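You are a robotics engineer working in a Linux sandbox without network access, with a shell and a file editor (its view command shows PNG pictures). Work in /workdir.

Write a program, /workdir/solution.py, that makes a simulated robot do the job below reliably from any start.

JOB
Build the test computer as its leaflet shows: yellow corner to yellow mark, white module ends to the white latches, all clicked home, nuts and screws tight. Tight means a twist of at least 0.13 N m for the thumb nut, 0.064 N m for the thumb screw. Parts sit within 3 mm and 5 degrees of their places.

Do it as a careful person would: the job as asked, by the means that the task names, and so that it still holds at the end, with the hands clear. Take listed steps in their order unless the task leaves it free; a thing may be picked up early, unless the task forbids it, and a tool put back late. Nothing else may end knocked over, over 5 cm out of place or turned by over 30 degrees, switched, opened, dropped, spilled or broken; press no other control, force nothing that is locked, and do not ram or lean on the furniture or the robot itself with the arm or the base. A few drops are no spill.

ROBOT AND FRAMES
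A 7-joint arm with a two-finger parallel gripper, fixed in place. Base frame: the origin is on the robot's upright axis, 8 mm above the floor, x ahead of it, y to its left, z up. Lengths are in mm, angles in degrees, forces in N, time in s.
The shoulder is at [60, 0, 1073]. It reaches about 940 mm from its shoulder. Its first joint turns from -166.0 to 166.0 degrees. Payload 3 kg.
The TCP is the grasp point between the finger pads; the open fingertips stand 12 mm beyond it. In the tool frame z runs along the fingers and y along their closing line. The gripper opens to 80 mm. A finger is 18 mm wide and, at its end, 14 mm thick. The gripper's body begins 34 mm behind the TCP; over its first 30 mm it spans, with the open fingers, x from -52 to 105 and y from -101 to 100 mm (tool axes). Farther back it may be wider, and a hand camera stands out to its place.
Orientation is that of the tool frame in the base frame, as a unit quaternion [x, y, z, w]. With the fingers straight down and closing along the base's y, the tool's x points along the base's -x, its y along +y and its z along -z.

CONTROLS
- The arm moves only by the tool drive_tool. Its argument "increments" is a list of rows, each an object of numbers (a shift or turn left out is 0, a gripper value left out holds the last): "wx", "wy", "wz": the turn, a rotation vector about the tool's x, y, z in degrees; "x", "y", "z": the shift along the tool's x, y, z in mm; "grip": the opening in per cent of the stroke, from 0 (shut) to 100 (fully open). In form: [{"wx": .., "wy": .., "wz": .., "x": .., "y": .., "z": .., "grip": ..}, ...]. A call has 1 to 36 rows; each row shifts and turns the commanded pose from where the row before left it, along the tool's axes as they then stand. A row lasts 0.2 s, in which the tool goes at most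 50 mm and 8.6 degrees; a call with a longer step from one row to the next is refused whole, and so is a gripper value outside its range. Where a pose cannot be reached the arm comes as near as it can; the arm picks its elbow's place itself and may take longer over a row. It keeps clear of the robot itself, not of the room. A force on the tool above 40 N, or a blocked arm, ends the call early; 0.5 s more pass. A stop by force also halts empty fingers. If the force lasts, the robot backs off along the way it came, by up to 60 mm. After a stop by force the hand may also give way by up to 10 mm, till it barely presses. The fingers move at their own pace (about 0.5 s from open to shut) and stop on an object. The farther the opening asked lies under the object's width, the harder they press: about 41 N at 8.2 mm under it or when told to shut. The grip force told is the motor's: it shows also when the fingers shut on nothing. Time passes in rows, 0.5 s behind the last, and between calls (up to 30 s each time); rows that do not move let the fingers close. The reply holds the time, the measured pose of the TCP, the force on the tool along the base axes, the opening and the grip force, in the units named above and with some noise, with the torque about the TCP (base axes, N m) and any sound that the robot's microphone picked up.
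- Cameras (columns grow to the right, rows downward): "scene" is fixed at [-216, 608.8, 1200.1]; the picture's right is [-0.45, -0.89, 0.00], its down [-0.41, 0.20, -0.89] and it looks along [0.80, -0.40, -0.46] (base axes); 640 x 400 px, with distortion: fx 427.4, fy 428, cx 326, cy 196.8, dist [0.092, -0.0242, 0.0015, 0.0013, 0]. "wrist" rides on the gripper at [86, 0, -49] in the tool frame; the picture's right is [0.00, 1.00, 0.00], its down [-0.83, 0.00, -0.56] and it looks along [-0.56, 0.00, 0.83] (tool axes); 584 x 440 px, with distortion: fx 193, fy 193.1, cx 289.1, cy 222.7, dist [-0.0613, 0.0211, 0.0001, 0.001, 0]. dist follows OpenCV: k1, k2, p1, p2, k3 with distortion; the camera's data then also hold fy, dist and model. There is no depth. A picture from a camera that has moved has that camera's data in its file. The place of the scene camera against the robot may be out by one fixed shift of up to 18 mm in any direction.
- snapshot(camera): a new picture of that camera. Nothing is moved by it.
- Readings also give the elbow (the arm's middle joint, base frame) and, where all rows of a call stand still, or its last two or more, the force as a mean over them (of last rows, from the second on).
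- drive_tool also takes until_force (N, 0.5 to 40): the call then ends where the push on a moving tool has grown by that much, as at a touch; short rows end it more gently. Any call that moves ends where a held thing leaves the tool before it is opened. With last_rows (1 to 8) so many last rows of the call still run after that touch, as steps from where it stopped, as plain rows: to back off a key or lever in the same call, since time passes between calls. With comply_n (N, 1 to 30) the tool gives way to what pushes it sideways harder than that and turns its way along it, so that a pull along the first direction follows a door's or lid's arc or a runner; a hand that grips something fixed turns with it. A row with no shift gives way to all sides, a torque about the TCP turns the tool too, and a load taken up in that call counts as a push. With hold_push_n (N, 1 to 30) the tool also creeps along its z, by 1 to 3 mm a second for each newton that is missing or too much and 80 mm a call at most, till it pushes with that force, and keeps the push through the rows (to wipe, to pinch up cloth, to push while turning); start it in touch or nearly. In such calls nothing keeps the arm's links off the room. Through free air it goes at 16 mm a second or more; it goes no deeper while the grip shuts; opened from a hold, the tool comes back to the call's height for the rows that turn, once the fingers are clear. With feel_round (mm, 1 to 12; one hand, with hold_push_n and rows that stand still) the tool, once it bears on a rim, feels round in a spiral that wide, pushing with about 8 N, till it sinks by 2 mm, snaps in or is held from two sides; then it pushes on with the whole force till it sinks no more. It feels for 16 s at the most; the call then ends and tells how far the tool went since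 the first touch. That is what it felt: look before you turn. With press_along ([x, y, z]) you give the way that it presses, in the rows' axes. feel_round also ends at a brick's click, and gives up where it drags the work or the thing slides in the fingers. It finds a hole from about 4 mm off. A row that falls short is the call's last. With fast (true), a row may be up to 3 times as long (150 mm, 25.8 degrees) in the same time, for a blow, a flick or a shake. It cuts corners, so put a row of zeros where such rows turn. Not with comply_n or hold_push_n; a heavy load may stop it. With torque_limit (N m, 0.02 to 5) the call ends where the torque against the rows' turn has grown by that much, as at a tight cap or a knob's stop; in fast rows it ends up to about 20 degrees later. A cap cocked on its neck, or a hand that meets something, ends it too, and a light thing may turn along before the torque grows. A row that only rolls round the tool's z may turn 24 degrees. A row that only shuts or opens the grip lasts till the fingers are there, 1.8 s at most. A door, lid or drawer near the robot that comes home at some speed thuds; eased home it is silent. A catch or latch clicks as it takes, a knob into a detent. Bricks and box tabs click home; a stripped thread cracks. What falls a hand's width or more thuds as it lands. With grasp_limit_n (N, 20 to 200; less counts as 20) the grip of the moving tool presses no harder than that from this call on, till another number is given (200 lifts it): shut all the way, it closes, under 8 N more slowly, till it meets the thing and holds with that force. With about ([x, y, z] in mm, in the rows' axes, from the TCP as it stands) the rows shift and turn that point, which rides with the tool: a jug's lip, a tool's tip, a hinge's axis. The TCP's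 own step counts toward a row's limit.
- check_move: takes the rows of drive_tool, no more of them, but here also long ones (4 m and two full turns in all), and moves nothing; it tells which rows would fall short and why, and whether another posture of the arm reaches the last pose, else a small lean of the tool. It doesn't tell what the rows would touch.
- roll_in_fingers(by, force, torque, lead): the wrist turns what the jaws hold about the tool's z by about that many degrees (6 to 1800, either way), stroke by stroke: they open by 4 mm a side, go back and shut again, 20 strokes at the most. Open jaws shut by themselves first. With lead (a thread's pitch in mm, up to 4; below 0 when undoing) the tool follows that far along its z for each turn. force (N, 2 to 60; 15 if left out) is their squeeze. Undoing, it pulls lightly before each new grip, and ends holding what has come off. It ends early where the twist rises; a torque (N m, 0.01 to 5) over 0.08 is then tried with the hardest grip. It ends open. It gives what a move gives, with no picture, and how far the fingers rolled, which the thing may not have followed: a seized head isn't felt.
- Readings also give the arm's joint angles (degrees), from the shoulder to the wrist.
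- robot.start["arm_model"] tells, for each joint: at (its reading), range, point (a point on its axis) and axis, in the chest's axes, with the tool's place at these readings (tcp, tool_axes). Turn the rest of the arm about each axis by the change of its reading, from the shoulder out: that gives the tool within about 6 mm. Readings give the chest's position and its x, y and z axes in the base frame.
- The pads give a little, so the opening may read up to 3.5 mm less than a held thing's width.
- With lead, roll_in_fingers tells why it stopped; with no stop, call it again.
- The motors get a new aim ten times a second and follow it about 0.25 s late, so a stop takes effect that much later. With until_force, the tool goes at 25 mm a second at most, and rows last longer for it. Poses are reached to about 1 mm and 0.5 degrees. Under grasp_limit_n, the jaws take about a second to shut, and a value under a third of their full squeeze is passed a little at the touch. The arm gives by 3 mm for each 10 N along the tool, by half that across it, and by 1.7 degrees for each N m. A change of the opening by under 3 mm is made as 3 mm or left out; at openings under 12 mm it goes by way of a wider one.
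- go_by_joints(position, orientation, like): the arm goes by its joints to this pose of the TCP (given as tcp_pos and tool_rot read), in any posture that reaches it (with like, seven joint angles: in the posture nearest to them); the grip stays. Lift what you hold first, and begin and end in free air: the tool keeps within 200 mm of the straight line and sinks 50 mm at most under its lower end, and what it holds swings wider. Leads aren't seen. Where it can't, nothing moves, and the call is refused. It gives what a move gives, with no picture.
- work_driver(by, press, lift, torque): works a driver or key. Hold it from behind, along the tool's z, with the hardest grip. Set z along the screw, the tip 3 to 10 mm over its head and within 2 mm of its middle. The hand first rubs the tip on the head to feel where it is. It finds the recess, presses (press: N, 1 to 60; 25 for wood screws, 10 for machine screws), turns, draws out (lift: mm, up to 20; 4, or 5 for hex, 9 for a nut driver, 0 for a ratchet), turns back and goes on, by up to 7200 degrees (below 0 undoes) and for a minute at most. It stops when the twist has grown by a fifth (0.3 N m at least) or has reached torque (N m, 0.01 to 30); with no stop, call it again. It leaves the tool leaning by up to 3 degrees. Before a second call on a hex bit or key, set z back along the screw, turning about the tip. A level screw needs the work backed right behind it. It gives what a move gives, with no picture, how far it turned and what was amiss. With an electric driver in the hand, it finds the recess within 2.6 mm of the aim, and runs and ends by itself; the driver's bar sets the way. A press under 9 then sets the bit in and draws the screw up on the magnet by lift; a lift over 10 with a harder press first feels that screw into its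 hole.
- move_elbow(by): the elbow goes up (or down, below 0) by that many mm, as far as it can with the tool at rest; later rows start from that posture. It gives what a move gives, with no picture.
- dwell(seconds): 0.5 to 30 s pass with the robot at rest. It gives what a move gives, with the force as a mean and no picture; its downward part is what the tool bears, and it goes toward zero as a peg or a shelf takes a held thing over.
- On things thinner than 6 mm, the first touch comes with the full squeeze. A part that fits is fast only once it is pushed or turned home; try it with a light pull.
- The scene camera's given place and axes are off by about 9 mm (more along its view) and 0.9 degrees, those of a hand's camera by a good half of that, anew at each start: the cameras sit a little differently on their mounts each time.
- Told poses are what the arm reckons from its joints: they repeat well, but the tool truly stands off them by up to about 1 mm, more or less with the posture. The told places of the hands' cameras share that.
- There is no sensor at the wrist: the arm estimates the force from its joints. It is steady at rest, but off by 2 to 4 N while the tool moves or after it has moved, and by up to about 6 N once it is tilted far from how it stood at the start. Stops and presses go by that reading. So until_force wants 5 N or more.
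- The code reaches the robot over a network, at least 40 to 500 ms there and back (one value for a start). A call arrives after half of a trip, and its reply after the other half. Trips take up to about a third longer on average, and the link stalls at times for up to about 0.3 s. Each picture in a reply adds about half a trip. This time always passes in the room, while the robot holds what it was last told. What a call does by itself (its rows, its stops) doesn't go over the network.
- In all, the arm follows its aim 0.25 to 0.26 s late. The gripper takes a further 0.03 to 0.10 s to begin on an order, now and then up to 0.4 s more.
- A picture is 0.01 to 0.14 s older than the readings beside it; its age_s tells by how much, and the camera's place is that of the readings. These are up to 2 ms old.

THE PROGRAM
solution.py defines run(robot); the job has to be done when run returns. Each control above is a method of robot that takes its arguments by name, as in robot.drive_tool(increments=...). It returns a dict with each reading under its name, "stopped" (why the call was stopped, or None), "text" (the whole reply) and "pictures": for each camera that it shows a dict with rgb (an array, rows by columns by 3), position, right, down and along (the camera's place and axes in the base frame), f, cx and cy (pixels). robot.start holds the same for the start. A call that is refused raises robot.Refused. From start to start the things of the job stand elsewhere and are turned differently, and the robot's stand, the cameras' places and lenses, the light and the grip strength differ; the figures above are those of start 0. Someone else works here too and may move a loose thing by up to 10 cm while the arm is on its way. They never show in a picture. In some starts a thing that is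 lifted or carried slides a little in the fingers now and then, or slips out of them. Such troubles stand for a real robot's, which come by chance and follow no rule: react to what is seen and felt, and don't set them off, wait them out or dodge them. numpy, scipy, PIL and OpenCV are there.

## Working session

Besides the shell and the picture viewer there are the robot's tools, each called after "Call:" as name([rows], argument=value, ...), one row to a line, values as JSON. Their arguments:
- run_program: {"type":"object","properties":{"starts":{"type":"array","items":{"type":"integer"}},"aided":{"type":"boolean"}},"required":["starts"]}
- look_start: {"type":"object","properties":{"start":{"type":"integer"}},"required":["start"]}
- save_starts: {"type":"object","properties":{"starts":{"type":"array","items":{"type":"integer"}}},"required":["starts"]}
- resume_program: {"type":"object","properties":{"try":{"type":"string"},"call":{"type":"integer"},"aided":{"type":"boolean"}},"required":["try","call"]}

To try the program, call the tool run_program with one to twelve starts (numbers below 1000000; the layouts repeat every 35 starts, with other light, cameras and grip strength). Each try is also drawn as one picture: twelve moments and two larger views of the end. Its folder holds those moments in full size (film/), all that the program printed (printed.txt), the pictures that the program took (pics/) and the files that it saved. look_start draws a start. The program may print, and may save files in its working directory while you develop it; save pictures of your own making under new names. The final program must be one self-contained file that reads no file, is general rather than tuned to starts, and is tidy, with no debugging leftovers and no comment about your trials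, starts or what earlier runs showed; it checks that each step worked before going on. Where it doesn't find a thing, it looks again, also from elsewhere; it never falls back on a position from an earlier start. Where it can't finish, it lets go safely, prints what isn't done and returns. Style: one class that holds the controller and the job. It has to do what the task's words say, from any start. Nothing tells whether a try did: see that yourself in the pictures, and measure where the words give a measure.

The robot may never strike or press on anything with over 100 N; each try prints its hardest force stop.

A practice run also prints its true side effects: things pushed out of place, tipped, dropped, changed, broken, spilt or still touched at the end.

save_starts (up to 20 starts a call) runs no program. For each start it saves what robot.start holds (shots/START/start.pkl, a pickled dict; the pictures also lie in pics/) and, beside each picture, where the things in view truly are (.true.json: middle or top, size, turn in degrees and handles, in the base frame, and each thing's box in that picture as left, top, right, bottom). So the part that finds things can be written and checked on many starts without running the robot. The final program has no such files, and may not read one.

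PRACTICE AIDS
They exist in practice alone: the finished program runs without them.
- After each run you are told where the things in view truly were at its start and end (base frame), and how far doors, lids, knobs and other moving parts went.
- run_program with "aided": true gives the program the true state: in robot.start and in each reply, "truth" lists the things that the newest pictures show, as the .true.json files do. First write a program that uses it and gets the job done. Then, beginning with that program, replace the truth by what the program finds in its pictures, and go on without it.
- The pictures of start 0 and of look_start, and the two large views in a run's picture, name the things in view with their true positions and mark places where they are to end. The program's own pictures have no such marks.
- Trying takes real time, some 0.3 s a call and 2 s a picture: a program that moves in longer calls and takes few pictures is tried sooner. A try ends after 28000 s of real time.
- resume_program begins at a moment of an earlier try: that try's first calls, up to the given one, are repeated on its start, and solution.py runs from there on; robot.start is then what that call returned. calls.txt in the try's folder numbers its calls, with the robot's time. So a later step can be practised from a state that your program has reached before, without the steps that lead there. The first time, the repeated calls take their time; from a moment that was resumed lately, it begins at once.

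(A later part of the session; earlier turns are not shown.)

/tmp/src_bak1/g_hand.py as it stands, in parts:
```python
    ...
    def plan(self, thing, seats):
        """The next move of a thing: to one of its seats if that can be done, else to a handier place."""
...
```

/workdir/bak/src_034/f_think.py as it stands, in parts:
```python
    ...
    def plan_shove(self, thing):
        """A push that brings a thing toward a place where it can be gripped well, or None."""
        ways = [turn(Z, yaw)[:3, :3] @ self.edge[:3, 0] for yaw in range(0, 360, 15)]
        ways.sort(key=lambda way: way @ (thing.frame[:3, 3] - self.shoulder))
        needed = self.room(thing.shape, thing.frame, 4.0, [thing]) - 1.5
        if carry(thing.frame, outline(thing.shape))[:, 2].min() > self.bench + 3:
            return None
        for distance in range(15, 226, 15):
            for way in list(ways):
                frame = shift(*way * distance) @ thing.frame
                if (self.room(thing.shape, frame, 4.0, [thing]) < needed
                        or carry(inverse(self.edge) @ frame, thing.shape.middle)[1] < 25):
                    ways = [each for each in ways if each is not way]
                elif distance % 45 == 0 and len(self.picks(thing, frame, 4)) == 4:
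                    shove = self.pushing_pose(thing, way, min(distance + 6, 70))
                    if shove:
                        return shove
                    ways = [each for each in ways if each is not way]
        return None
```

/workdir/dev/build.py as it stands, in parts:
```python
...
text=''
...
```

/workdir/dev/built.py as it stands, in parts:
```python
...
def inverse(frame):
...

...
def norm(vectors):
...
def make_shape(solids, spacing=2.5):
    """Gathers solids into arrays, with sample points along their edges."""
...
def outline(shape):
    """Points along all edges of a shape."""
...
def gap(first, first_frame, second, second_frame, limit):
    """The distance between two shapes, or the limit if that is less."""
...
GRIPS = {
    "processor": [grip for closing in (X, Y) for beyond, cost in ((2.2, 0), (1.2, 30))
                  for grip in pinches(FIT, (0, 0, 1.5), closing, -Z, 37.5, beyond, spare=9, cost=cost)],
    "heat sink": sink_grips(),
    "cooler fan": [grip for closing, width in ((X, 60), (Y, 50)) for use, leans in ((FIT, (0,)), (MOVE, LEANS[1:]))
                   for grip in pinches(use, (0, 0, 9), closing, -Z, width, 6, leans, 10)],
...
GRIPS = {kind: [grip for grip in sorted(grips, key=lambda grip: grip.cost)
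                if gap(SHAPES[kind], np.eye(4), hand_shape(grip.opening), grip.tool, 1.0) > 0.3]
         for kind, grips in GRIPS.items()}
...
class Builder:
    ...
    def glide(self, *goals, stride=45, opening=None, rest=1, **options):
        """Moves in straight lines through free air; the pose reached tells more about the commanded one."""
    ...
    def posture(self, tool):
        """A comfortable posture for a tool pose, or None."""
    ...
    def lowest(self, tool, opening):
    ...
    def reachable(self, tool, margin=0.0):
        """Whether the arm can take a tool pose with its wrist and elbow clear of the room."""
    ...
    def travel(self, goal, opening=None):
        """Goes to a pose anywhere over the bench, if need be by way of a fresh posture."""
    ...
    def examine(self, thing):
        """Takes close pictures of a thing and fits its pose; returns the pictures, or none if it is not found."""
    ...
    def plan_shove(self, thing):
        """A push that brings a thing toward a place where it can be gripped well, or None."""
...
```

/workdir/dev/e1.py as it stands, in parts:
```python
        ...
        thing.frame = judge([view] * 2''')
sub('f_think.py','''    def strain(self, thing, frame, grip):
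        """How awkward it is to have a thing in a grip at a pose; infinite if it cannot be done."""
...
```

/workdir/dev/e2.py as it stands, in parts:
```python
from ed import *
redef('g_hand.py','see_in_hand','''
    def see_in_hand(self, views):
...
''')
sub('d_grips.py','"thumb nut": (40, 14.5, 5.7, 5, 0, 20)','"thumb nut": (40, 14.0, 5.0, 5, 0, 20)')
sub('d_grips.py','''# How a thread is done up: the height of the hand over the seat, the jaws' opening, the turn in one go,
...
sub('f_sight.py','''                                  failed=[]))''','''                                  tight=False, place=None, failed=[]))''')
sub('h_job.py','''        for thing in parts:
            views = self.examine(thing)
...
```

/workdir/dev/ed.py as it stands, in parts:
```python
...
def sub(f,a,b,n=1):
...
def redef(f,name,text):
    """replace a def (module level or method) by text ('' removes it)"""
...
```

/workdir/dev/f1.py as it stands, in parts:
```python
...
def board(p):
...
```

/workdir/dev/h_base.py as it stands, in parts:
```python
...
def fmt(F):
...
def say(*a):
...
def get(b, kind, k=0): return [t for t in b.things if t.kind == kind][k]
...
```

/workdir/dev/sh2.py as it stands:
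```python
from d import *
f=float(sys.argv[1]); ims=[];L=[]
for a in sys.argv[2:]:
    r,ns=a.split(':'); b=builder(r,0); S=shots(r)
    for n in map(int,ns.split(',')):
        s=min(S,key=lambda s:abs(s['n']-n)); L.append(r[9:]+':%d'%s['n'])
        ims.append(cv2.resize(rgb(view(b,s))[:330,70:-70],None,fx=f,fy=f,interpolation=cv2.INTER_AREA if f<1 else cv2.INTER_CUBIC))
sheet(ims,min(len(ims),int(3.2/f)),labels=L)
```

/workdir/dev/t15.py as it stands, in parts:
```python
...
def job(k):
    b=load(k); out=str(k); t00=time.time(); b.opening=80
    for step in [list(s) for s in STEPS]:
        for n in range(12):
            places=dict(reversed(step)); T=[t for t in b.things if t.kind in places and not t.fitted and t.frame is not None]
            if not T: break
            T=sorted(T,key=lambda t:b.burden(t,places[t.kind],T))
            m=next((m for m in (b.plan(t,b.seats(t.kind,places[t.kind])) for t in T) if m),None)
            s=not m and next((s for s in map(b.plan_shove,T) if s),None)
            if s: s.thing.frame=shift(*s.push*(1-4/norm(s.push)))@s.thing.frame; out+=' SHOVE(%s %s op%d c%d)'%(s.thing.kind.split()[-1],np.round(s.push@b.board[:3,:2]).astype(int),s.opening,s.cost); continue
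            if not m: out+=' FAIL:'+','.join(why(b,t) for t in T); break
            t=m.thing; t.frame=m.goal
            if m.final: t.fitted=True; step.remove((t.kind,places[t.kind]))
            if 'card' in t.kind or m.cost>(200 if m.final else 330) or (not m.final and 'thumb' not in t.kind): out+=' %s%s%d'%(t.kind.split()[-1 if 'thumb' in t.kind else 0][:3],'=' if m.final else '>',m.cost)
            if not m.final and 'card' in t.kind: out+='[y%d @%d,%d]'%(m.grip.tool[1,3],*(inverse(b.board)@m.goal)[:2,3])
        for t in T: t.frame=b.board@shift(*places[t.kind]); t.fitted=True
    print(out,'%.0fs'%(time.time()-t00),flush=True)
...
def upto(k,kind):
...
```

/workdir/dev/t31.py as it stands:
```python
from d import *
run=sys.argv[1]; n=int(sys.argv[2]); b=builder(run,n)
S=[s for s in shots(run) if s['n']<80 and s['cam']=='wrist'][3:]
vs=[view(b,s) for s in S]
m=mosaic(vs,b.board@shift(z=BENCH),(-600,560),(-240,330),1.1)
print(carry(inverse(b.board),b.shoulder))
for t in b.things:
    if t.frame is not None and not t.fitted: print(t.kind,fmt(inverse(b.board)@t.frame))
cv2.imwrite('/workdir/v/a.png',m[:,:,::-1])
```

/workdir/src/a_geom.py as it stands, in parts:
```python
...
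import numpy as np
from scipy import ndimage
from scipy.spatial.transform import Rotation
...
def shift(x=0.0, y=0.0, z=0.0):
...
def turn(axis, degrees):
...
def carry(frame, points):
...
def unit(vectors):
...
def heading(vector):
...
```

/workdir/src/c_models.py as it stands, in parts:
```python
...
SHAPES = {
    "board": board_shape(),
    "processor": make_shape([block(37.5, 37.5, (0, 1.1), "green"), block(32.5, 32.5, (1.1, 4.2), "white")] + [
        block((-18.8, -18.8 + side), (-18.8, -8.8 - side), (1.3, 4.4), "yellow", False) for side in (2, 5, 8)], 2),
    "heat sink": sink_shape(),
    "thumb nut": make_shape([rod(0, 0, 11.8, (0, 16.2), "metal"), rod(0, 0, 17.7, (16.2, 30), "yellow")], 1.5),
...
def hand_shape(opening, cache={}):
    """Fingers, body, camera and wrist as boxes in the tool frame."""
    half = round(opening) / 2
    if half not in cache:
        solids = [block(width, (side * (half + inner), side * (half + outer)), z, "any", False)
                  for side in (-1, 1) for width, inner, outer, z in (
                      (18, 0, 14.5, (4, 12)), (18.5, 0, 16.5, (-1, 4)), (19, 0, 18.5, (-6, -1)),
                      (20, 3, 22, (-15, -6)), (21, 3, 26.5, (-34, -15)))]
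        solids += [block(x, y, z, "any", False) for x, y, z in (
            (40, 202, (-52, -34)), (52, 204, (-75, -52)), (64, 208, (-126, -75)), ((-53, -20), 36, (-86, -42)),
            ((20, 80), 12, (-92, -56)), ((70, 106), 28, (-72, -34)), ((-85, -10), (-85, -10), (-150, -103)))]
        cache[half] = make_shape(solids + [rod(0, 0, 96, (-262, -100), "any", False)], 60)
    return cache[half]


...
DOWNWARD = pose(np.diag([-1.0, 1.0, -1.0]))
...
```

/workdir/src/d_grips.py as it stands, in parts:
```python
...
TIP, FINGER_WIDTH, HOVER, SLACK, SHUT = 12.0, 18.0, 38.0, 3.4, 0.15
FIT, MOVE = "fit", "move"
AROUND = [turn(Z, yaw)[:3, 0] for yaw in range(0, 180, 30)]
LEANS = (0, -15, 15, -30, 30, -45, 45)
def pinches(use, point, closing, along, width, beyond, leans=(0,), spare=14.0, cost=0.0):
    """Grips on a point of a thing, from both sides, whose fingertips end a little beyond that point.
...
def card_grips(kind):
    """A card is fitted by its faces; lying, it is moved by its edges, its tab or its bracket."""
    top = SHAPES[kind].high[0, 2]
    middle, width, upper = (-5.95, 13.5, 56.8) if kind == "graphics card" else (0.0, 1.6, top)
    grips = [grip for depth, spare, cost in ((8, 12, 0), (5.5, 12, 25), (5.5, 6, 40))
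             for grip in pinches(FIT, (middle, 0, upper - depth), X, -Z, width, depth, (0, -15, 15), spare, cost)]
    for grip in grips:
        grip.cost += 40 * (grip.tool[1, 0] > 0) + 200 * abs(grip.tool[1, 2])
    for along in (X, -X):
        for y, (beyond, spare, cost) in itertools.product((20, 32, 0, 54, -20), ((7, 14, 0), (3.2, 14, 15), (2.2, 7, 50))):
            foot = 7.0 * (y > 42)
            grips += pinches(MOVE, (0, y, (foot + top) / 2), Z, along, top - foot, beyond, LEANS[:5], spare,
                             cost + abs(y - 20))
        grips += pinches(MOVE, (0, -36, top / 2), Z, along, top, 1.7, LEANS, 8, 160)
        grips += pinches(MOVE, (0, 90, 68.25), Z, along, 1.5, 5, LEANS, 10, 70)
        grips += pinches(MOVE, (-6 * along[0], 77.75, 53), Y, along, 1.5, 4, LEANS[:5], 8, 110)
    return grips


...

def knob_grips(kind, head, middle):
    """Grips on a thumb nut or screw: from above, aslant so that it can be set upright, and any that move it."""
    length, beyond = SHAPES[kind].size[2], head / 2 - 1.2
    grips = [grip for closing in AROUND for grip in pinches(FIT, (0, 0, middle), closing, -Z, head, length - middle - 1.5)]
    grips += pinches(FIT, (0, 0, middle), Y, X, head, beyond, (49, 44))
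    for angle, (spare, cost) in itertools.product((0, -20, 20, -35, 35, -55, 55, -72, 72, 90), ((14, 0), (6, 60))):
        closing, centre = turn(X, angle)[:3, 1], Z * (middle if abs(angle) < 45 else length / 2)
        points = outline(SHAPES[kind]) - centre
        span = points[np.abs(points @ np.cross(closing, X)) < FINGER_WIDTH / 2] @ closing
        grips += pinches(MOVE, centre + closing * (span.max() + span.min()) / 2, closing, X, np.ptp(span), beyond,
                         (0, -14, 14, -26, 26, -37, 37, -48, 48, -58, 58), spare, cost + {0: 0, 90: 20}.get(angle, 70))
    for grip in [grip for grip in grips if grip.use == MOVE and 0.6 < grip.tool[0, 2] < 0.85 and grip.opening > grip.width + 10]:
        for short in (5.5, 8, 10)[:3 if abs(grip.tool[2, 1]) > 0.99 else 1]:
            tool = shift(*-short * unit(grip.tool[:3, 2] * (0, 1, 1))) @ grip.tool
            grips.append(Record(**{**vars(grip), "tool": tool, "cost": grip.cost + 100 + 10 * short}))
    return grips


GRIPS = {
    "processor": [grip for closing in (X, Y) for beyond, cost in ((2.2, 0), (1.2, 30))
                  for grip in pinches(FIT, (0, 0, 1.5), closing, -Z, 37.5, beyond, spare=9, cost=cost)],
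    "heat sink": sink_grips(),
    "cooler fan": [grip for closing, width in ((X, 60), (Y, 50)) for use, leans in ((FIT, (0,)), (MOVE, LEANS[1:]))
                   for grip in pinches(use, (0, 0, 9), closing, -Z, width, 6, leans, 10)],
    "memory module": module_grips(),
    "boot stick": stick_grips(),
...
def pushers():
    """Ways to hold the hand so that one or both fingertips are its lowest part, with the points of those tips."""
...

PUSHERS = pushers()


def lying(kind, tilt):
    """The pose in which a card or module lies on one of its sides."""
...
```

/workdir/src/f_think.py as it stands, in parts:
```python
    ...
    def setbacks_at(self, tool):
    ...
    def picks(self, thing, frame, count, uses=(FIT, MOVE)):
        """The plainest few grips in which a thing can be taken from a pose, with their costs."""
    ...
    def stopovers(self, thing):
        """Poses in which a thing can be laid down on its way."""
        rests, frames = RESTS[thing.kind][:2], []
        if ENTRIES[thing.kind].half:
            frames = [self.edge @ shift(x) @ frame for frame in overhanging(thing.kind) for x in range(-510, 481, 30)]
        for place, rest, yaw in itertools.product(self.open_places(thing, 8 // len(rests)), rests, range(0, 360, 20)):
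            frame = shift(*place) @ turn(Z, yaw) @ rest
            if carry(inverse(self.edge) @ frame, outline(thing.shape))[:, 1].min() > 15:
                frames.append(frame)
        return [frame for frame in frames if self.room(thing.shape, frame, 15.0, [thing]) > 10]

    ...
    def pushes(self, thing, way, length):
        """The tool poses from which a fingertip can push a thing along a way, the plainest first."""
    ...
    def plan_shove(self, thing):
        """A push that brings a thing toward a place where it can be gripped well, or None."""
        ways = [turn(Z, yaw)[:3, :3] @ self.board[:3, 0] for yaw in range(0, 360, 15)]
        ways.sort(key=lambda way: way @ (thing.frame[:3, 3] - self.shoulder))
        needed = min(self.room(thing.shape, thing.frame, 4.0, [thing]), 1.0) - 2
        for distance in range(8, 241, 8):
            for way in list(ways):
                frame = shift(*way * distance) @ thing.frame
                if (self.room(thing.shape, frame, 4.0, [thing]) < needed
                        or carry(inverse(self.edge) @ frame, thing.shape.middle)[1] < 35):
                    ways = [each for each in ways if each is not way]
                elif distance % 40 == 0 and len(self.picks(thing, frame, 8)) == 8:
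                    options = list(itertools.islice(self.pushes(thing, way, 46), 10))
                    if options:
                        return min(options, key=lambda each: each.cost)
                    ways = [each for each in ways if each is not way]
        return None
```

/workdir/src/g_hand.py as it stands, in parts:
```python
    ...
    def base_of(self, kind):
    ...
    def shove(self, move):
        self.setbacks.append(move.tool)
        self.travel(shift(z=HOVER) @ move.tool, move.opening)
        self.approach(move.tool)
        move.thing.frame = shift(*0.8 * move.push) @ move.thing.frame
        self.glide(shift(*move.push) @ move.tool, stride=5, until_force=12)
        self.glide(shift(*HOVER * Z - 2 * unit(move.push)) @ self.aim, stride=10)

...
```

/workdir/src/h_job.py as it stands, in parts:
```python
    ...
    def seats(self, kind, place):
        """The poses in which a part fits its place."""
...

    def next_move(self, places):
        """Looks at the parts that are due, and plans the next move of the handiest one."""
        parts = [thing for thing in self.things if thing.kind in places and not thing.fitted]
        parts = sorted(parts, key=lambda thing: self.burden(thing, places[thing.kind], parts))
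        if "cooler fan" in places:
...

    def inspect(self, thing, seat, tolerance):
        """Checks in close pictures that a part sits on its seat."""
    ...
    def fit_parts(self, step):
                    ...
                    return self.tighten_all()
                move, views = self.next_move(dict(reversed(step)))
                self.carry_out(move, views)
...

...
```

```bash
cd /workdir/dev; export OMP_NUM_THREADS=1 OPENBLAS_NUM_THREADS=1; python3 -c "import scipy; print(scipy.__version__)"; cat > e4.py <<'E'
from ed import *
sub('c_models.py','''((20, 80), 12, (-92, -56)), ((70, 106), 28, (-72, -34)), ((-85, -10), (-85, -10), (-150, -103)))]''',
'''((20, 80), 12, (-92, -56)), ((70, 95), 28, (-72, -34)), ((95, 100), 28, (-72, -41)),
            ((100, 105.5), 28, (-72, -48)), ((-85, -10), (-85, -10), (-150, -103)))]''')
redef('d_grips.py','pushers','')
sub('d_grips.py','PUSHERS = pushers()\n\n\n','')
sub('d_grips.py','''        grips += pinches(MOVE, (-6 * along[0], 77.75, 53), Y, along, 1.5, 4, LEANS[:5], 8, 110)
''','''        for z in (53, 40, 27, 17):
            grips += pinches(MOVE, (-6 * along[0], 77.75, z), Y, along, 1.5, 4, (0, -7, 7, *LEANS[1:5]), 8, 110)
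''')
redef('d_grips.py','knob_grips','''
def knob_grips(kind, head, middle):
    """Grips on a thumb nut or screw: from above, aslant so that it can be set upright, and any that move it.

    At the end of the arm's reach, just the near rim of its two ends is pinched.
    """
    length, beyond = SHAPES[kind].size[2], head / 2 - 1.2

    def across(angle, leans, spare, cost):
        closing, centre = turn(X, angle)[:3, 1], Z * (middle if abs(angle) < 45 else length / 2)
        points = outline(SHAPES[kind]) - centre
        span = points[np.abs(points @ np.cross(closing, X)) < FINGER_WIDTH / 2] @ closing
        return pinches(MOVE, centre + closing * (span.max() + span.min()) / 2, closing, X, np.ptp(span), beyond,
                       leans, spare, cost + {0: 0, 90: 20}.get(angle, 70))

    grips = [grip for closing in AROUND for grip in pinches(FIT, (0, 0, middle), closing, -Z, head, length - middle - 1.5)]
    grips += pinches(FIT, (0, 0, middle), Y, X, head, beyond, (49, 44))
    for angle, (spare, cost) in itertools.product((0, -20, 20, -35, 35, -55, 55, -72, 72, 90), ((14, 0), (6, 60))):
        grips += across(angle, (0, -14, 14, -26, 26, -37, 37, -48, 48, -58, 58), spare, cost)
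    for angle, short in itertools.product((90, -81, 81, -72, 72), (0.3, 0.45, 0.57)):
        for grip in across(angle, (-33, 33, -37, 37, -45, 45), 14, 100 + 180 * short):
            grip.tool = shift(*-short * head * unit(grip.tool[:3, 2] * (0, 1, 1))) @ grip.tool
            grips.append(grip)
    return grips
''')
sub('f_think.py','''        for place, rest, yaw in itertools.product(self.open_places''','''        if thing.kind == "thumb nut":
            frames = [self.edge @ shift(x, 45) @ turn(Z, yaw) @ rests[1]
                      for x in range(-420, 421, 60) for yaw in range(30, 151, 20)]
        for place, rest, yaw in itertools.product(self.open_places''')
sub('f_think.py','''        """Poses in which a thing can be laid down on its way."""''','''        """Poses in which a thing can be laid down on its way; at the bench's edge the hand has more room."""''')
redef('f_think.py','pushes','''
    def best_push(self, thing, way, length):
        """Seeks the roomiest way to push a thing along with a fingertip; None if there is none."""
        side, points = np.cross(Z, way), carry(thing.frame, outline(thing.shape))
        middle = np.r_[points.mean(0)[:2], max(points[:, 2].min(), self.bench)]
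        offsets = (points - middle) @ np.column_stack([way, side])

        def push(yaw, lean, tilt, jaws, aside, height):
            opening, tool = 80 if jaws > 0 else 3, turn(Z, heading(way) + yaw) @ DOWNWARD @ turn(Y, lean) @ turn(X, tilt)
            hand = hand_shape(opening)
            tips = outline(hand)[(outline(hand)[:, 2] > 3) & (outline(hand)[:, 1] * np.copysign(1, tilt) > -20)]
            tips = carry(tool, tips)
            back = offsets[np.abs(offsets[:, 1] - aside) < 14, 0].min() - max((tips - tips.mean(0)) @ way) - 4
            tool[:3, 3] = middle + way * back + side * aside - np.r_[tips.mean(0)[:2], tips[:, 2].min() - height]
            tools = [shift(*way * length * share) @ tool @ shift(z=-rise)
                     for share, rise in ((0, 0), (1, 0), (0.5, 0), (0, 18), (1, 18), (0, HOVER), (1, HOVER))]
            tools += [shift(z=rise) @ each for each in tools[-2:] for rise in (20, 50)]
            room = 10.0
            for count, each in enumerate(tools):
                room = self.room(hand, each, room, [thing] if count not in (0, 3) else [])
                if room < 1 or self.lowest(each, opening) < self.bench + 1.5 or not self.reachable(each):
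                    return Record(cost=2000 - 80 * count - 4 * min(room, 1))
            cost = (abs(lean) + abs(abs(tilt) - opening / 6) + 30 * abs(np.sin(np.radians(2 * yaw))) + 4 * abs(aside)
                    + 3 * height + self.posture(tool).strain + 200 / room + 150 * self.setbacks_at(tool))
            return Record(cost=cost, thing=thing, tool=tool, opening=opening, push=way * length, grip=None)

        aside = 3 + 0.25 * np.ptp(offsets[:, 1])
        bounds = (-45, 315), (-50, 50), (-45, 45), (-1, 1), (-aside, aside), (2, 2 + 0.55 * np.ptp(points[:, 2]))
        best = push(*optimize.differential_evolution(lambda values: push(*values).cost, bounds, "rand1bin", 30,
                                                     polish=False, seed=0).x)
        return best if best.cost < 600 else None
''')
sub('f_think.py','''                    options = list(itertools.islice(self.pushes(thing, way, 46), 10))
                    if options:
                        return min(options, key=lambda each: each.cost)
''','''                    push = self.best_push(thing, way, 46)
                    if push:
                        return push
''')
sub('f_think.py','len(self.picks(thing, frame, 8)) == 8','len(self.picks(thing, frame, 4)) == 4')
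sub('a_geom.py','from scipy import ndimage','from scipy import ndimage, optimize')
E
python3 e4.py; cd ..; python3 dev/build.py h_base h_full; cd dev; timeout 570 python3 t15.py 0 14 23 27 4 15 30
```

```text
1.16.1
2231 lines
27 gra=55 sou=138 net>663[y77 @-312,-162] net=162 28s
4 gra=30 sou=31 net>674[y77 @449,-156] net=250 scr>352 37s
15 hea>302 gra=36 sou=32 net=72 34s
30 nut>356 gra>429[y90 @371,-159] gra=128 sou>463[y20 @449,-150] sou=236 net>835[y-33 @419,-156] net=255 50smultiprocessing.pool.RemoteTraceback: 
"""
Traceback (most recent call last):
  File "/workdir/dev/t15.py", line 34, in job
    s=not m and next((s for s in map(b.plan_shove,T) if s),None)
                ~~~~^^^^^^^^^^^^^^^^^^^^^^^^^^^^^^^^^^^^^^^^^^^^
  File "/workdir/dev/t15.py", line 34, in <genexpr>
    s=not m and next((s for s in map(b.plan_shove,T) if s),None)
                                 ~~~^^^^^^^^^^^^^^^^
  File "/workdir/dev/built.py", line 1767, in plan_shove
    push = self.best_push(thing, way, 46)
  File "/workdir/dev/built.py", line 1751, in best_push
    best = push(*optimize.differential_evolution(lambda values: push(*values).cost, bounds, "rand1bin", 30,
                 ~~~~~~~~~~~~~~~~~~~~~~~~~~~~~~~^^^^^^^^^^^^^^^^^^^^^^^^^^^^^^^^^^^^^^^^^^^^^^^^^^^^^^^^^^^
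ValueError: Please select a valid mutation strategy
"""

The above exception was the direct cause of the following exception:

Traceback (most recent call last):
  File "/workdir/dev/t15.py", line 43, in <module>
    if __name__=='__main__': Pool(2).map(job,[int(a) for a in sys.argv[1:]] or sorted({*FULL,*OLD}),1)
                             ~~~~~~~~~~~^^^^^^^^^^^^^^^^^^^^^^^^^^^^^^^^^^^^^^^^^^^^^^^^^^^^^^^^^^^^^^
ValueError: Please select a valid mutation strategy
```

```bash
cd /workdir/dev; export OMP_NUM_THREADS=1 OPENBLAS_NUM_THREADS=1; cat > e4.py <<'E'
from ed import *
sub('f_think.py','''bounds, "rand1bin", 30,
                                                     polish=False, seed=0).x)''','''bounds, strategy="rand1bin",
                                                     maxiter=30, polish=False, seed=0).x)''')
E
python3 e4.py; cd ..; python3 dev/build.py h_base h_full; cd dev; timeout 570 python3 t15.py 0 14 23 2>&1 | tail -5
```

```text
2231 lines
0 hea>119 FAIL:thumb nut[396 139 -14] r890 {'posture': 256, 'memory mo': 63, 'leaflet': 8, 'module tr': 10, 'other wor': 28, 'flanks': 7} gra=31 sou=33 net>393[y19 @-342,-162] net=258 83s
14 hea>119 sou=31 net>248[y19 @-342,-162] net=129 gra>483[y77 @-341,-159] gra=130 SHOVE(screw [-46   0] op80 c229) FAIL:thumb screw[-103  180  -15] r673 {'board': 341, 'leaflet': 31} 158s
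23 hea>442 sou=30 gra=74 net=71 FAIL:thumb screw[-98 183 -15] r680 {'board': 349, 'leaflet': 23} 78s
```

```bash
cd /workdir/dev; export OMP_NUM_THREADS=1 OPENBLAS_NUM_THREADS=1; cat > t32.py <<'E'
from t15 import *
from t30 import near
import warnings; warnings.simplefilter('ignore')
def which(b,tool,op,lim=3):
    out=[]
    for i,s in enumerate(hand_shape(op).solids):
        sh=make_shape([s],10)
        out+=[(i,t.kind[:7],round(float(g),1)) for t in b.things if t.frame is not None for g in [gap(sh,tool,t.shape,t.frame,lim)] if g<lim]
    return out
def one(a):
    k,kind,c,dx=a
    b=upto(k,kind); t=min((t for t in b.things if t.kind==kind and t.frame is not None),key=lambda t:norm(carry(inverse(b.board),t.frame[:3,3])[:2]-c))
    p=carry(t.frame,t.shape.middle)+b.board[:3,0]*dx; t.frame=None
    def f(v,show=False):
        tool=turn(Z,heading(b.board[:,0])+v[0])@DOWNWARD@turn(Y,v[1])@turn(X,v[2]); op=80 if v[3]>0 else 3; o=outline(hand_shape(op))
        tips=carry(tool,o[(o[:,2]>3)&(o[:,1]*np.copysign(1,v[2])>-20)]); tool[:3,3]=np.r_[(p+b.board[:3,1]*v[4])[:2],b.bench]-np.r_[tips.mean(0)[:2],tips[:,2].min()-v[5]]
        if show: return which(b,tool,op,12),b.reachable(tool)
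        if not b.posture(tool) or b.lowest(tool,op)<b.bench+1: return 50
        return -b.room(hand_shape(op),tool,10.)
    t0=time.time(); r=optimize.differential_evolution(f,((0,360),(-50,50),(-50,50),(-1,1),(-9,9),(2,8)),maxiter=60,polish=False,seed=0,tol=0)
    print(k,dx,fmt(inverse(b.board)@[x for x in b.things if x.kind=='leaflet'][0].frame),round(-r.fun,1),r.x.round(),f(r.x,1),r.nfev,'%.0fs'%(time.time()-t0),flush=True)
if __name__=='__main__':
  Pool(2).map(one,[(14,'thumb screw',(-61,180),-22),(14,'thumb screw',(-61,180),0),(23,'thumb screw',(-98,183),22),(23,'thumb screw',(-98,183),-20)],1)
  b=upto(0,'thumb nut'); t=max([t for t in b.things if t.kind=='thumb nut'],key=lambda t:norm(t.frame[:3,3]-b.shoulder))
  for g in GRIPS[t.kind]:
    tool=t.frame@g.tool; p=b.posture(tool)
    if p and b.lowest(tool,g.opening)>b.bench-1 and p.wrist[2]-b.bench>115: print(fmt(g.tool),round(g.cost),(round(p.strain),p.joints.round(),round(p.wrist[2]-b.bench)),which(b,tool,g.opening,.5),which(b,tool@shift(z=-15),g.opening,.5))
E
python3 t32.py
```

```text
14 0 [-24.9 268.  -21.3] ypr [ -1.5  -0.  -26.8] 10.0 [ 61.  31. -31.   0.   7.   7.] ([], True) 3240 9s
14 -22 [-24.9 268.  -21.3] ypr [ -1.5  -0.  -26.8] 10.0 [ 67.  27. -29.   0.   8.   8.] ([(10, 'board', 10.2), (15, 'board', 10.7), (15, 'network', 10.0), (18, 'leaflet', 10.2)], True) 5490 18s
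23 22 [-13.9 240.4 -21.2] ypr [  2.4  -0.  -26.8] 6.6 [ 91.   9. -36.   0.  -9.   8.] ([(11, 'board', 11.7), (12, 'board', 10.4), (14, 'board', 6.7), (14, 'graphic', 7.8), (15, 'board', 10.8), (15, 'graphic', 6.6), (15, 'network', 6.6), (16, 'graphic', 9.7), (18, 'leaflet', 6.8)], True) 5490 20s
23 -20 [-13.9 240.4 -21.2] ypr [  2.4  -0.  -26.8] 7.0 [77. 12. 24.  1. -9.  8.] ([(0, 'board', 9.4), (1, 'board', 10.8), (2, 'board', 11.7), (10, 'board', 11.5), (10, 'graphic', 11.7), (14, 'board', 7.0), (14, 'network', 7.0), (15, 'board', 8.2), (15, 'sound c', 7.2), (15, 'network', 7.0)], True) 5490 19s
[ -7.2 -10.1  15. ] ypr [135.   0.  90.] 201 (9, array([   3.,   88.,    1.,   36.,  -38.,   14., -135.]), 118) [(10, 'memory ', -2.0), (11, 'memory ', -6.8), (18, 'memory ', -10.8), (18, 'memory ', -10.8), (18, 'memory ', -1.6)] [(10, 'memory ', -4.4), (18, 'memory ', -3.5), (18, 'memory ', -2.4)]
[ -7.3 -12.3  15. ] ypr [127.   0.  90.] 223 (9, array([   4.,   88.,    1.,   34.,  -22.,   23., -150.]), 135) [(10, 'memory ', -0.9), (11, 'memory ', -1.6)] [(10, 'memory ', -1.1)]
[ -7.2 -12.2  15. ] ypr [135.   0.  90.] 223 (3, array([   4.,   87.,   -3.,   39.,  -34.,   12., -135.]), 118) [(10, 'memory ', -0.6), (11, 'memory ', -6.8), (18, 'memory ', -10.9), (18, 'memory ', -11.0), (18, 'memory ', -0.1)] [(10, 'memory ', -5.2), (18, 'memory ', -3.5), (18, 'memory ', -0.9)]
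[ -7.2 -10.   13.6] ypr [135.4  -6.4  83.6] 251 (23, array([   6.,   90.,   -6.,   32.,  -37.,   21., -123.]), 128) [(11, 'memory ', -4.5), (18, 'memory ', -10.7), (18, 'memory ', -11.0)] [(10, 'memory ', -0.1), (13, 'memory ', -1.7), (18, 'memory ', -3.4), (18, 'memory ', -0.1)]
[ -7.3 -10.   16.8] ypr [127.3   7.2  95.4] 251 (11, array([   5.,   89.,   -1.,   34.,   -6.,   21., -171.]), 128) [(10, 'memory ', -3.6), (11, 'memory ', -1.7)] [(10, 'memory ', -0.8)]
[-7.3 -9.6 18.6] ypr [128.4  14.3 101.1] 251 (12, array([   4.,   89.,    0.,   33.,    8.,   21., -192.]), 129) [(10, 'memory ', -6.0), (11, 'memory ', -1.6)] [(10, 'memory ', -1.1)]
[ -7.2 -12.1  13.3] ypr [135.4  -6.4  83.6] 273 (9, array([   6.,   88.,   -4.,   35.,  -43.,   20., -120.]), 130) [(11, 'memory ', -6.0), (13, 'memory ', -1.3), (18, 'memory ', -10.9), (18, 'memory ', -10.2)] [(10, 'memory ', -1.2), (13, 'memory ', -3.2), (18, 'memory ', -3.5)]
[ -7.3 -12.1  17.2] ypr [127.3   7.2  95.4] 273 (1, array([   5.,   87.,   -1.,   38.,   -5.,   19., -171.]), 128) [(10, 'memory ', -4.5), (11, 'memory ', -1.5)] [(10, 'memory ', -0.6)]
[ -7.3 -11.6  19.2] ypr [128.4  14.3 101.1] 273 (1, array([   4.,   87.,    1.,   38.,    7.,   19., -192.]), 129) [(10, 'memory ', -6.6), (11, 'memory ', -1.6)] [(10, 'memory ', -1.1)]
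```

```bash
cd /workdir/dev; export OMP_NUM_THREADS=1 OPENBLAS_NUM_THREADS=1; cat > e4.py <<'E'
from ed import *
sub('d_grips.py','''    for angle, short in itertools.product((90, -81, 81, -72, 72), (0.3, 0.45, 0.57)):
        for grip in across(angle, (-33, 33, -37, 37, -45, 45), 14, 100 + 180 * short):
            grip.tool = shift(*-short * head * unit(grip.tool[:3, 2] * (0, 1, 1))) @ grip.tool
            grips.append(grip)
''','''    for angle, short, skew in itertools.product((90, -76, 76), (0.3, 0.45, 0.57), (0, -4, 4)):
        for grip in across(angle, (-36, 36, -45, 45), 10, 100 + 180 * short + 5 * abs(skew)):
            back = short * head * unit(grip.tool[:3, 2] * (0, 1, 1)) + X * abs(skew) / 3
            grip.tool = shift(*-back) @ grip.tool @ turn(X, skew)
            grips.append(grip)
''')
redef('f_think.py','best_push','''
    def best_push(self, thing, way, length):
        """Seeks the roomiest way to push a thing along with a fingertip; None if there is none."""
        side, points = np.cross(Z, way), carry(thing.frame, outline(thing.shape))
        middle = np.r_[points.mean(0)[:2], max(points[:, 2].min(), self.bench)]
        ahead, beside = (points - middle) @ way, (points - middle) @ side

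        def push(yaw, lean, tilt, opening, aside, height):
            hand, tool = hand_shape(opening), turn(Z, heading(way) + yaw) @ DOWNWARD @ turn(Y, lean) @ turn(X, tilt)
            tip = carry(tool, [(x, np.copysign(opening / 2 + y, tilt), z) for x in (-9, 9) for y in (0, 14.5) for z in (6, TIP)])
            back = ahead[np.abs(beside - aside) < 14].min() - max((tip - tip.mean(0)) @ way) - 5
            tool[:3, 3] = middle + way * back + side * aside - np.r_[tip.mean(0)[:2], tip[:, 2].min() - height]
            tools = [shift(*way * length * share) @ tool @ shift(z=-rise)
                     for share, rise in ((0, 0), (1, 0), (0.5, 0), (0, 18), (1, 18), (0, HOVER), (1, HOVER))]
            room = 10.0
            for count, each in enumerate(tools + [shift(z=rise) @ each for each in tools[-2:] for rise in (20, 50)]):
                if not self.posture(each) or self.lowest(each, opening) < self.bench + 1.5:
                    return Record(cost=2000 - 20 * count)
                room = self.room(hand, each, room, [thing])
                if room < 1.5 or (count in (0, 3) and gap(hand, each, thing.shape, thing.frame, 2.0) < 1):
                    return Record(cost=1000 - 20 * count - 8 * min(room, 1.5))
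            cost = (abs(lean) + abs(abs(tilt) - 8) + 30 * abs(np.sin(np.radians(2 * yaw))) + 8 * abs(aside) + 4 * height
                    + self.posture(tool).strain + 300 / room + 150 * self.setbacks_at(tool))
            return Record(cost=cost if all(map(self.reachable, tools[:2])) else 750, thing=thing, tool=tool,
                          opening=opening, push=way * length, grip=None)

        aside = 3 + 0.25 * np.ptp(beside)
        bounds = (-45, 315), (-50, 50), (-45, 45), (3, 80), (-aside, aside), (2, 2 + 0.55 * np.ptp(points[:, 2]))
        for seed in range(2):
            best = push(*optimize.differential_evolution(lambda values: push(*values).cost, bounds, maxiter=40,
                                                         popsize=12, polish=False, seed=seed).x)
            if best.cost < 700:
                return best
        return None
''')
E
python3 e4.py; cd ..; python3 dev/build.py h_base h_full; cd dev; timeout 570 python3 t15.py 14 23 0 2>&1 | tail -5
```

```text
2235 lines
14 hea>119 sou=31 net>248[y19 @-342,-162] net=129 gra>483[y77 @-341,-159] gra=130 SHOVE(screw [46  0] op78 c185) 100s
23 hea>442 sou=30 gra=74 net=71 FAIL:thumb screw[-98 183 -15] r680 {'board': 360, 'leaflet': 30} 143s
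0 hea>119 nut>801 gra=31 sou=33 net>393[y19 @-342,-162] net=258 51s
```

```bash
cd /workdir/dev; export OMP_NUM_THREADS=1 OPENBLAS_NUM_THREADS=1; cat > t35.py <<'E'
from t32 import *
import built
_de=optimize.differential_evolution
def de(f,b,**k):
    r=_de(f,b,**k); print('   DE',round(r.fun),r.x.round(),r.nfev,flush=True); return r
optimize.differential_evolution=de
def job(a):
    b=upto(23,'thumb screw'); t=min((t for t in b.things if t.kind=='thumb screw' and t.frame is not None),key=lambda t:norm(carry(inverse(b.board),t.frame[:3,3])[:2]-(-98,183)))
    way=turn(Z,a)[:3,:3]@b.board[:3,0]
    r=[(len(b.picks(t,shift(*way*d)@t.frame,4)),round(b.room(t.shape,shift(*way*d)@t.frame,4.,[t]))) for d in range(40,241,40)]
    p=b.best_push(t,way,46); print(a,r,p and p.cost)
if __name__=='__main__': Pool(2).map(job,[0,180],1)
E
python3 t35.py
```

```text
   DE 209 [269.  10. -31.  77.   8.   9.] 2952
   DE 197 [86.  6. 42. 80. -3.  9.] 2952
0 [(0, 4), (4, 4), (4, 4), (4, 4), (4, 4), (4, 4)] 196.80833902913486
```

```bash
cd /workdir/dev; export OMP_NUM_THREADS=1 OPENBLAS_NUM_THREADS=1; cat > e4.py <<'E'
from ed import *
redef('h_job.py','bother','')
redef('h_job.py','burden','''
    def burden(self, thing, parts, step):
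        """How hard it is to take a part now and the others after it. What has to be pushed free is best done early."""
        picks = [] if thing.frame is None else self.picks(thing, thing.frame, 5)
        own = min((cost + 150 * (grip.use == MOVE) for cost, grip in picks), default=2400 - 400 * len(parts))
        entry = next(each for each in step if each[0] == thing.kind)
        parts, step = [each for each in parts if each is not thing], [each for each in step if each is not entry]
        frame, thing.frame = thing.frame, self.board @ shift(*entry[1])
        later = min((self.burden(other, parts, step) for other in parts), default=0)
        thing.frame = frame
        return own + 0.9 * later
''')
redef('h_job.py','next_move','''
    def next_move(self, step):
        """Looks at the parts that are due, and plans the next move of the handiest one."""
        places = dict(reversed(step))
        parts = [thing for thing in self.things if thing.kind in places and not thing.fitted]
        parts = sorted(parts, key=lambda thing: self.burden(thing, parts, step) + 20 * thing.mishaps)
        if "cooler fan" in places:
            self.inspect(self.base_of("cooler fan"), self.base_of("cooler fan").frame, 4.5)
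        for thing in parts:
            views, thing.place = self.examine(thing), places[thing.kind]
            move = views and self.plan(thing, self.seats(thing.kind, thing.place))
            if views and thing is parts[0] and not self.picks(thing, thing.frame, 1):
                move = self.plan_shove(thing)
            if move:
                return move, views
        for thing in parts:
            move = thing.frame is not None and self.plan_shove(thing)
            if move:
                return move, []
        raise LookupError(f"the {parts[0].kind} " + ("was not found" if parts[0].frame is None else "cannot be reached"))
''')
sub('h_job.py','self.next_move(dict(reversed(step)))','self.next_move(step)')
sub('dev/t15.py','''            T=sorted(T,key=lambda t:b.burden(t,places[t.kind],T))
            m=next((m for m in (b.plan(t,b.seats(t.kind,places[t.kind])) for t in T) if m),None)
            s=not m and next((s for s in map(b.plan_shove,T) if s),None)
''','''            T=sorted(T,key=lambda t:b.burden(t,T,step))
            s=not b.picks(T[0],T[0].frame,1) and b.plan_shove(T[0])
            m=not s and next((m for m in (b.plan(t,b.seats(t.kind,places[t.kind])) for t in T) if m),None)
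            s=s or not m and next((s for s in map(b.plan_shove,T) if s),None)
''')
sub('dev/t15.py',"            t=m.thing; t.frame=m.goal\n","            t=m.thing; room=min(b.room(hand_shape(m.grip.opening),t.frame@m.grip.tool@shift(z=-z),9.,[t]+[x for x in T if 'module' in x.kind]) for z in (0,15,38)); t.frame=m.goal\n            if room<3: out+=' (%s room %.1f)'%(t.kind[:9],room)\n")
sub('g_hand.py','''        self.setbacks.append(move.tool)
''','''        say("SHOVE", move.thing.kind, round(move.cost), np.round(move.push @ self.board[:3, :2]), round(move.opening), fmt(inverse(self.board) @ move.tool))  # DEVX
        self.setbacks.append(move.tool)
''')
sub('g_hand.py','self.travel(shift(z=HOVER) @ move.tool, move.opening)','self.travel(move.tool @ shift(z=-HOVER), move.opening)')
sub('g_hand.py','self.glide(shift(*HOVER * Z - 2 * unit(move.push)) @ self.aim, stride=10)','self.glide(shift(*-2 * unit(move.push)) @ self.aim @ shift(z=-HOVER), stride=8)')
E
python3 e4.py; cd ..; python3 dev/build.py h_base h_full; cd dev; tail -4 L.py; (timeout 1500 python3 t15.py > /tmp/t15.out 2>&1); cat /tmp/t15.out
```

```text
2238 lines
        if 'done' in rest: pegs=0; line.append(f'cp{n}'); flush()
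    elif w[0] in('base','press','end','level'): pass
    else: line.append(f'{n}:'+re.sub(r' +',' ',rest)[:110])
flush()
Still running in the background as job /tmp/bash_jobs.1000/ff0d35e2639c (pid 15594).
```

```bash
cat /tmp/t15.out
```

```text
1 sou=32 net=31 (graphics  room 1.9) gra>492[y90 @-420,-151] gra=173 (thumb scr room 0.5) scr=252 43s
0 hea>119 (thumb nut room 2.7) nut>801 gra=31 sou=33 net>393[y19 @-342,-162] net=258 (thumb scr room 2.5) 58s
3 hea>125 net=31 sou=31 gra>460[y90 @131,-158] gra=149 40s
2 gra>380[y20 @209,-151] gra=246 net>583[y92 @299,-155] net=262 sou>437[y90 @370,-156] sou=121 63s
4 gra=30 sou=31 net>674[y77 @449,-156] net=250 (thumb scr room 2.4) (thumb scr room 2.6) scr>352 48s
5 hea>272 gra=32 net>400[y90 @132,-162] net=145 sou>489[y56 @-400,-157] sou=226 (thumb scr room 1.3) scr>349 61s
6 sou=31 gra=96 net>460[y20 @389,-155] net=250 (thumb scr room 1.5) 35s
7 gra=31 sou=36 net>583[y77 @-222,-162] net=251 42s
8 hea>127 nut>355 (thumb nut room 2.3) sou=32 gra=35 net=72 34s
10 FAIL:thumb nut[329 253  -6] r830 {} gra=36 net=71 sou>367[y20 @-400,-157] sou=226 38s
9 hea>234 (thumb nut room 2.8) (thumb nut room 2.0) nut>407 gra>402[y21 @378,-159] gra=227 sou>333[y20 @310,-157] sou=122 net>534[y54 @359,-156] net=253 57s
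11 hea>536 gra=96 net=72 sou=31 40s
12 gra=93 sou=33 net>589[y90 @389,-156] net=274 35s
13 gra=35 net=71 sou>488[y77 @-400,-157] sou=136 49s
15 hea>302 sou=32 gra=36 net=72 41s
14 hea>119 sou=31 net>248[y19 @-342,-162] net=129 gra>483[y77 @-341,-159] gra=130 SHOVE(screw [46  0] op76 c144) 133s
16 gra=32 sou>465[y19 @299,-150] sou=249 net>445[y20 @299,-156] net=266 51s
18 hea>131 gra=36 net=71 sou>467[y92 @-280,-157] sou=227 44s
19 gra=32 sou>473[y52 @239,-149] (network c room 1.8) net>590[y56 @449,-156] net=249 sou=239 scr>392 55s
20 hea>446 gra>255[y21 @-371,-159] sou=32 gra=134 net>410[y90 @-432,-162] net=149 50s
21 gra=31 sou=31 net>482[y20 @389,-155] net=265 scr>344 51s
22 sou=31 gra=36 net=72 (thumb scr room 2.6) 42s
24 hea>123 sou=30 net=30 gra>512[y77 @239,-152] gra=159 44s
26 hea>139 gra=35 net=71 (sound car room 2.1) sou>483[y92 @280,-157] sou=132 49s
23 hea>442 sou=30 (graphics  room 2.6) gra=74 net=71 SHOVE(screw [-46   0] op76 c208) SHOVE(screw [-46   0] op79 c194) (thumb scr room 0.4) scr>495 144s
27 gra=55 sou=138 (network c room 0.9) net>663[y77 @-312,-162] net=162 41s
28 sou=31 net=37 gra>460[y77 @-371,-159] gra=132 45s
30 nut>356 gra>429[y90 @371,-159] gra=128 sou>463[y20 @449,-150] sou=236 net>835[y-33 @419,-156] net=255 68s
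32 hea>171 gra=97 sou=30 net>695[y77 @449,-156] net=268 44s
multiprocessing.pool.RemoteTraceback: 
"""
Traceback (most recent call last):
  File "/workdir/dev/t15.py", line 34, in job
    m=not s and next((m for m in (b.plan(t,b.seats(t.kind,places[t.kind])) for t in T) if m),None)
                ~~~~^^^^^^^^^^^^^^^^^^^^^^^^^^^^^^^^^^^^^^^^^^^^^^^^^^^^^^^^^^^^^^^^^^^^^^^^^^^^^^
  File "/workdir/dev/t15.py", line 34, in <genexpr>
    m=not s and next((m for m in (b.plan(t,b.seats(t.kind,places[t.kind])) for t in T) if m),None)
                                 ^^^^^^^^^^^^^^^^^^^^^^^^^^^^^^^^^^^^^^^^^^^^^^^^^^^^^
  File "/workdir/dev/t15.py", line 34, in <genexpr>
    m=not s and next((m for m in (b.plan(t,b.seats(t.kind,places[t.kind])) for t in T) if m),None)
                                           ~~~~~~~^^^^^^^^^^^^^^^^^^^^^^^
  File "/workdir/dev/built.py", line 2021, in seats
    seat = self.base_of(kind).frame @ shift(*np.subtract(place, SINK_SEAT))
           ~~~~~~~~~~~~~~~~~~~~~~~~~^~~~~~~~~~~~~~~~~~~~~~~~~~~~~~~~~~~~~~~
ValueError: matmul: Input operand 0 does not have enough dimensions (has 0, gufunc core with signature (n?,k),(k,m?)->(n?,m?) requires 1)
"""

The above exception was the direct cause of the following exception:

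Traceback (most recent call last):
  File "/workdir/dev/t15.py", line 45, in <module>
    if __name__=='__main__': Pool(2).map(job,[int(a) for a in sys.argv[1:]] or sorted({*FULL,*OLD}),1)
                             ~~~~~~~~~~~^^^^^^^^^^^^^^^^^^^^^^^^^^^^^^^^^^^^^^^^^^^^^^^^^^^^^^^^^^^^^^
ValueError: matmul: Input operand 0 does not have enough dimensions (has 0, gufunc core with signature (n?,k),(k,m?)->(n?,m?) requires 1)
```

```bash
cd /workdir; cp -r src bak/src_035; free -m | head -2; df -h /workdir | tail -1
```

```text
               total        used        free      shared  buff/cache   available
Mem:            3984         380        3567          13         286        3603
/dev/vda        252G  7.1G   75G   9% /
```

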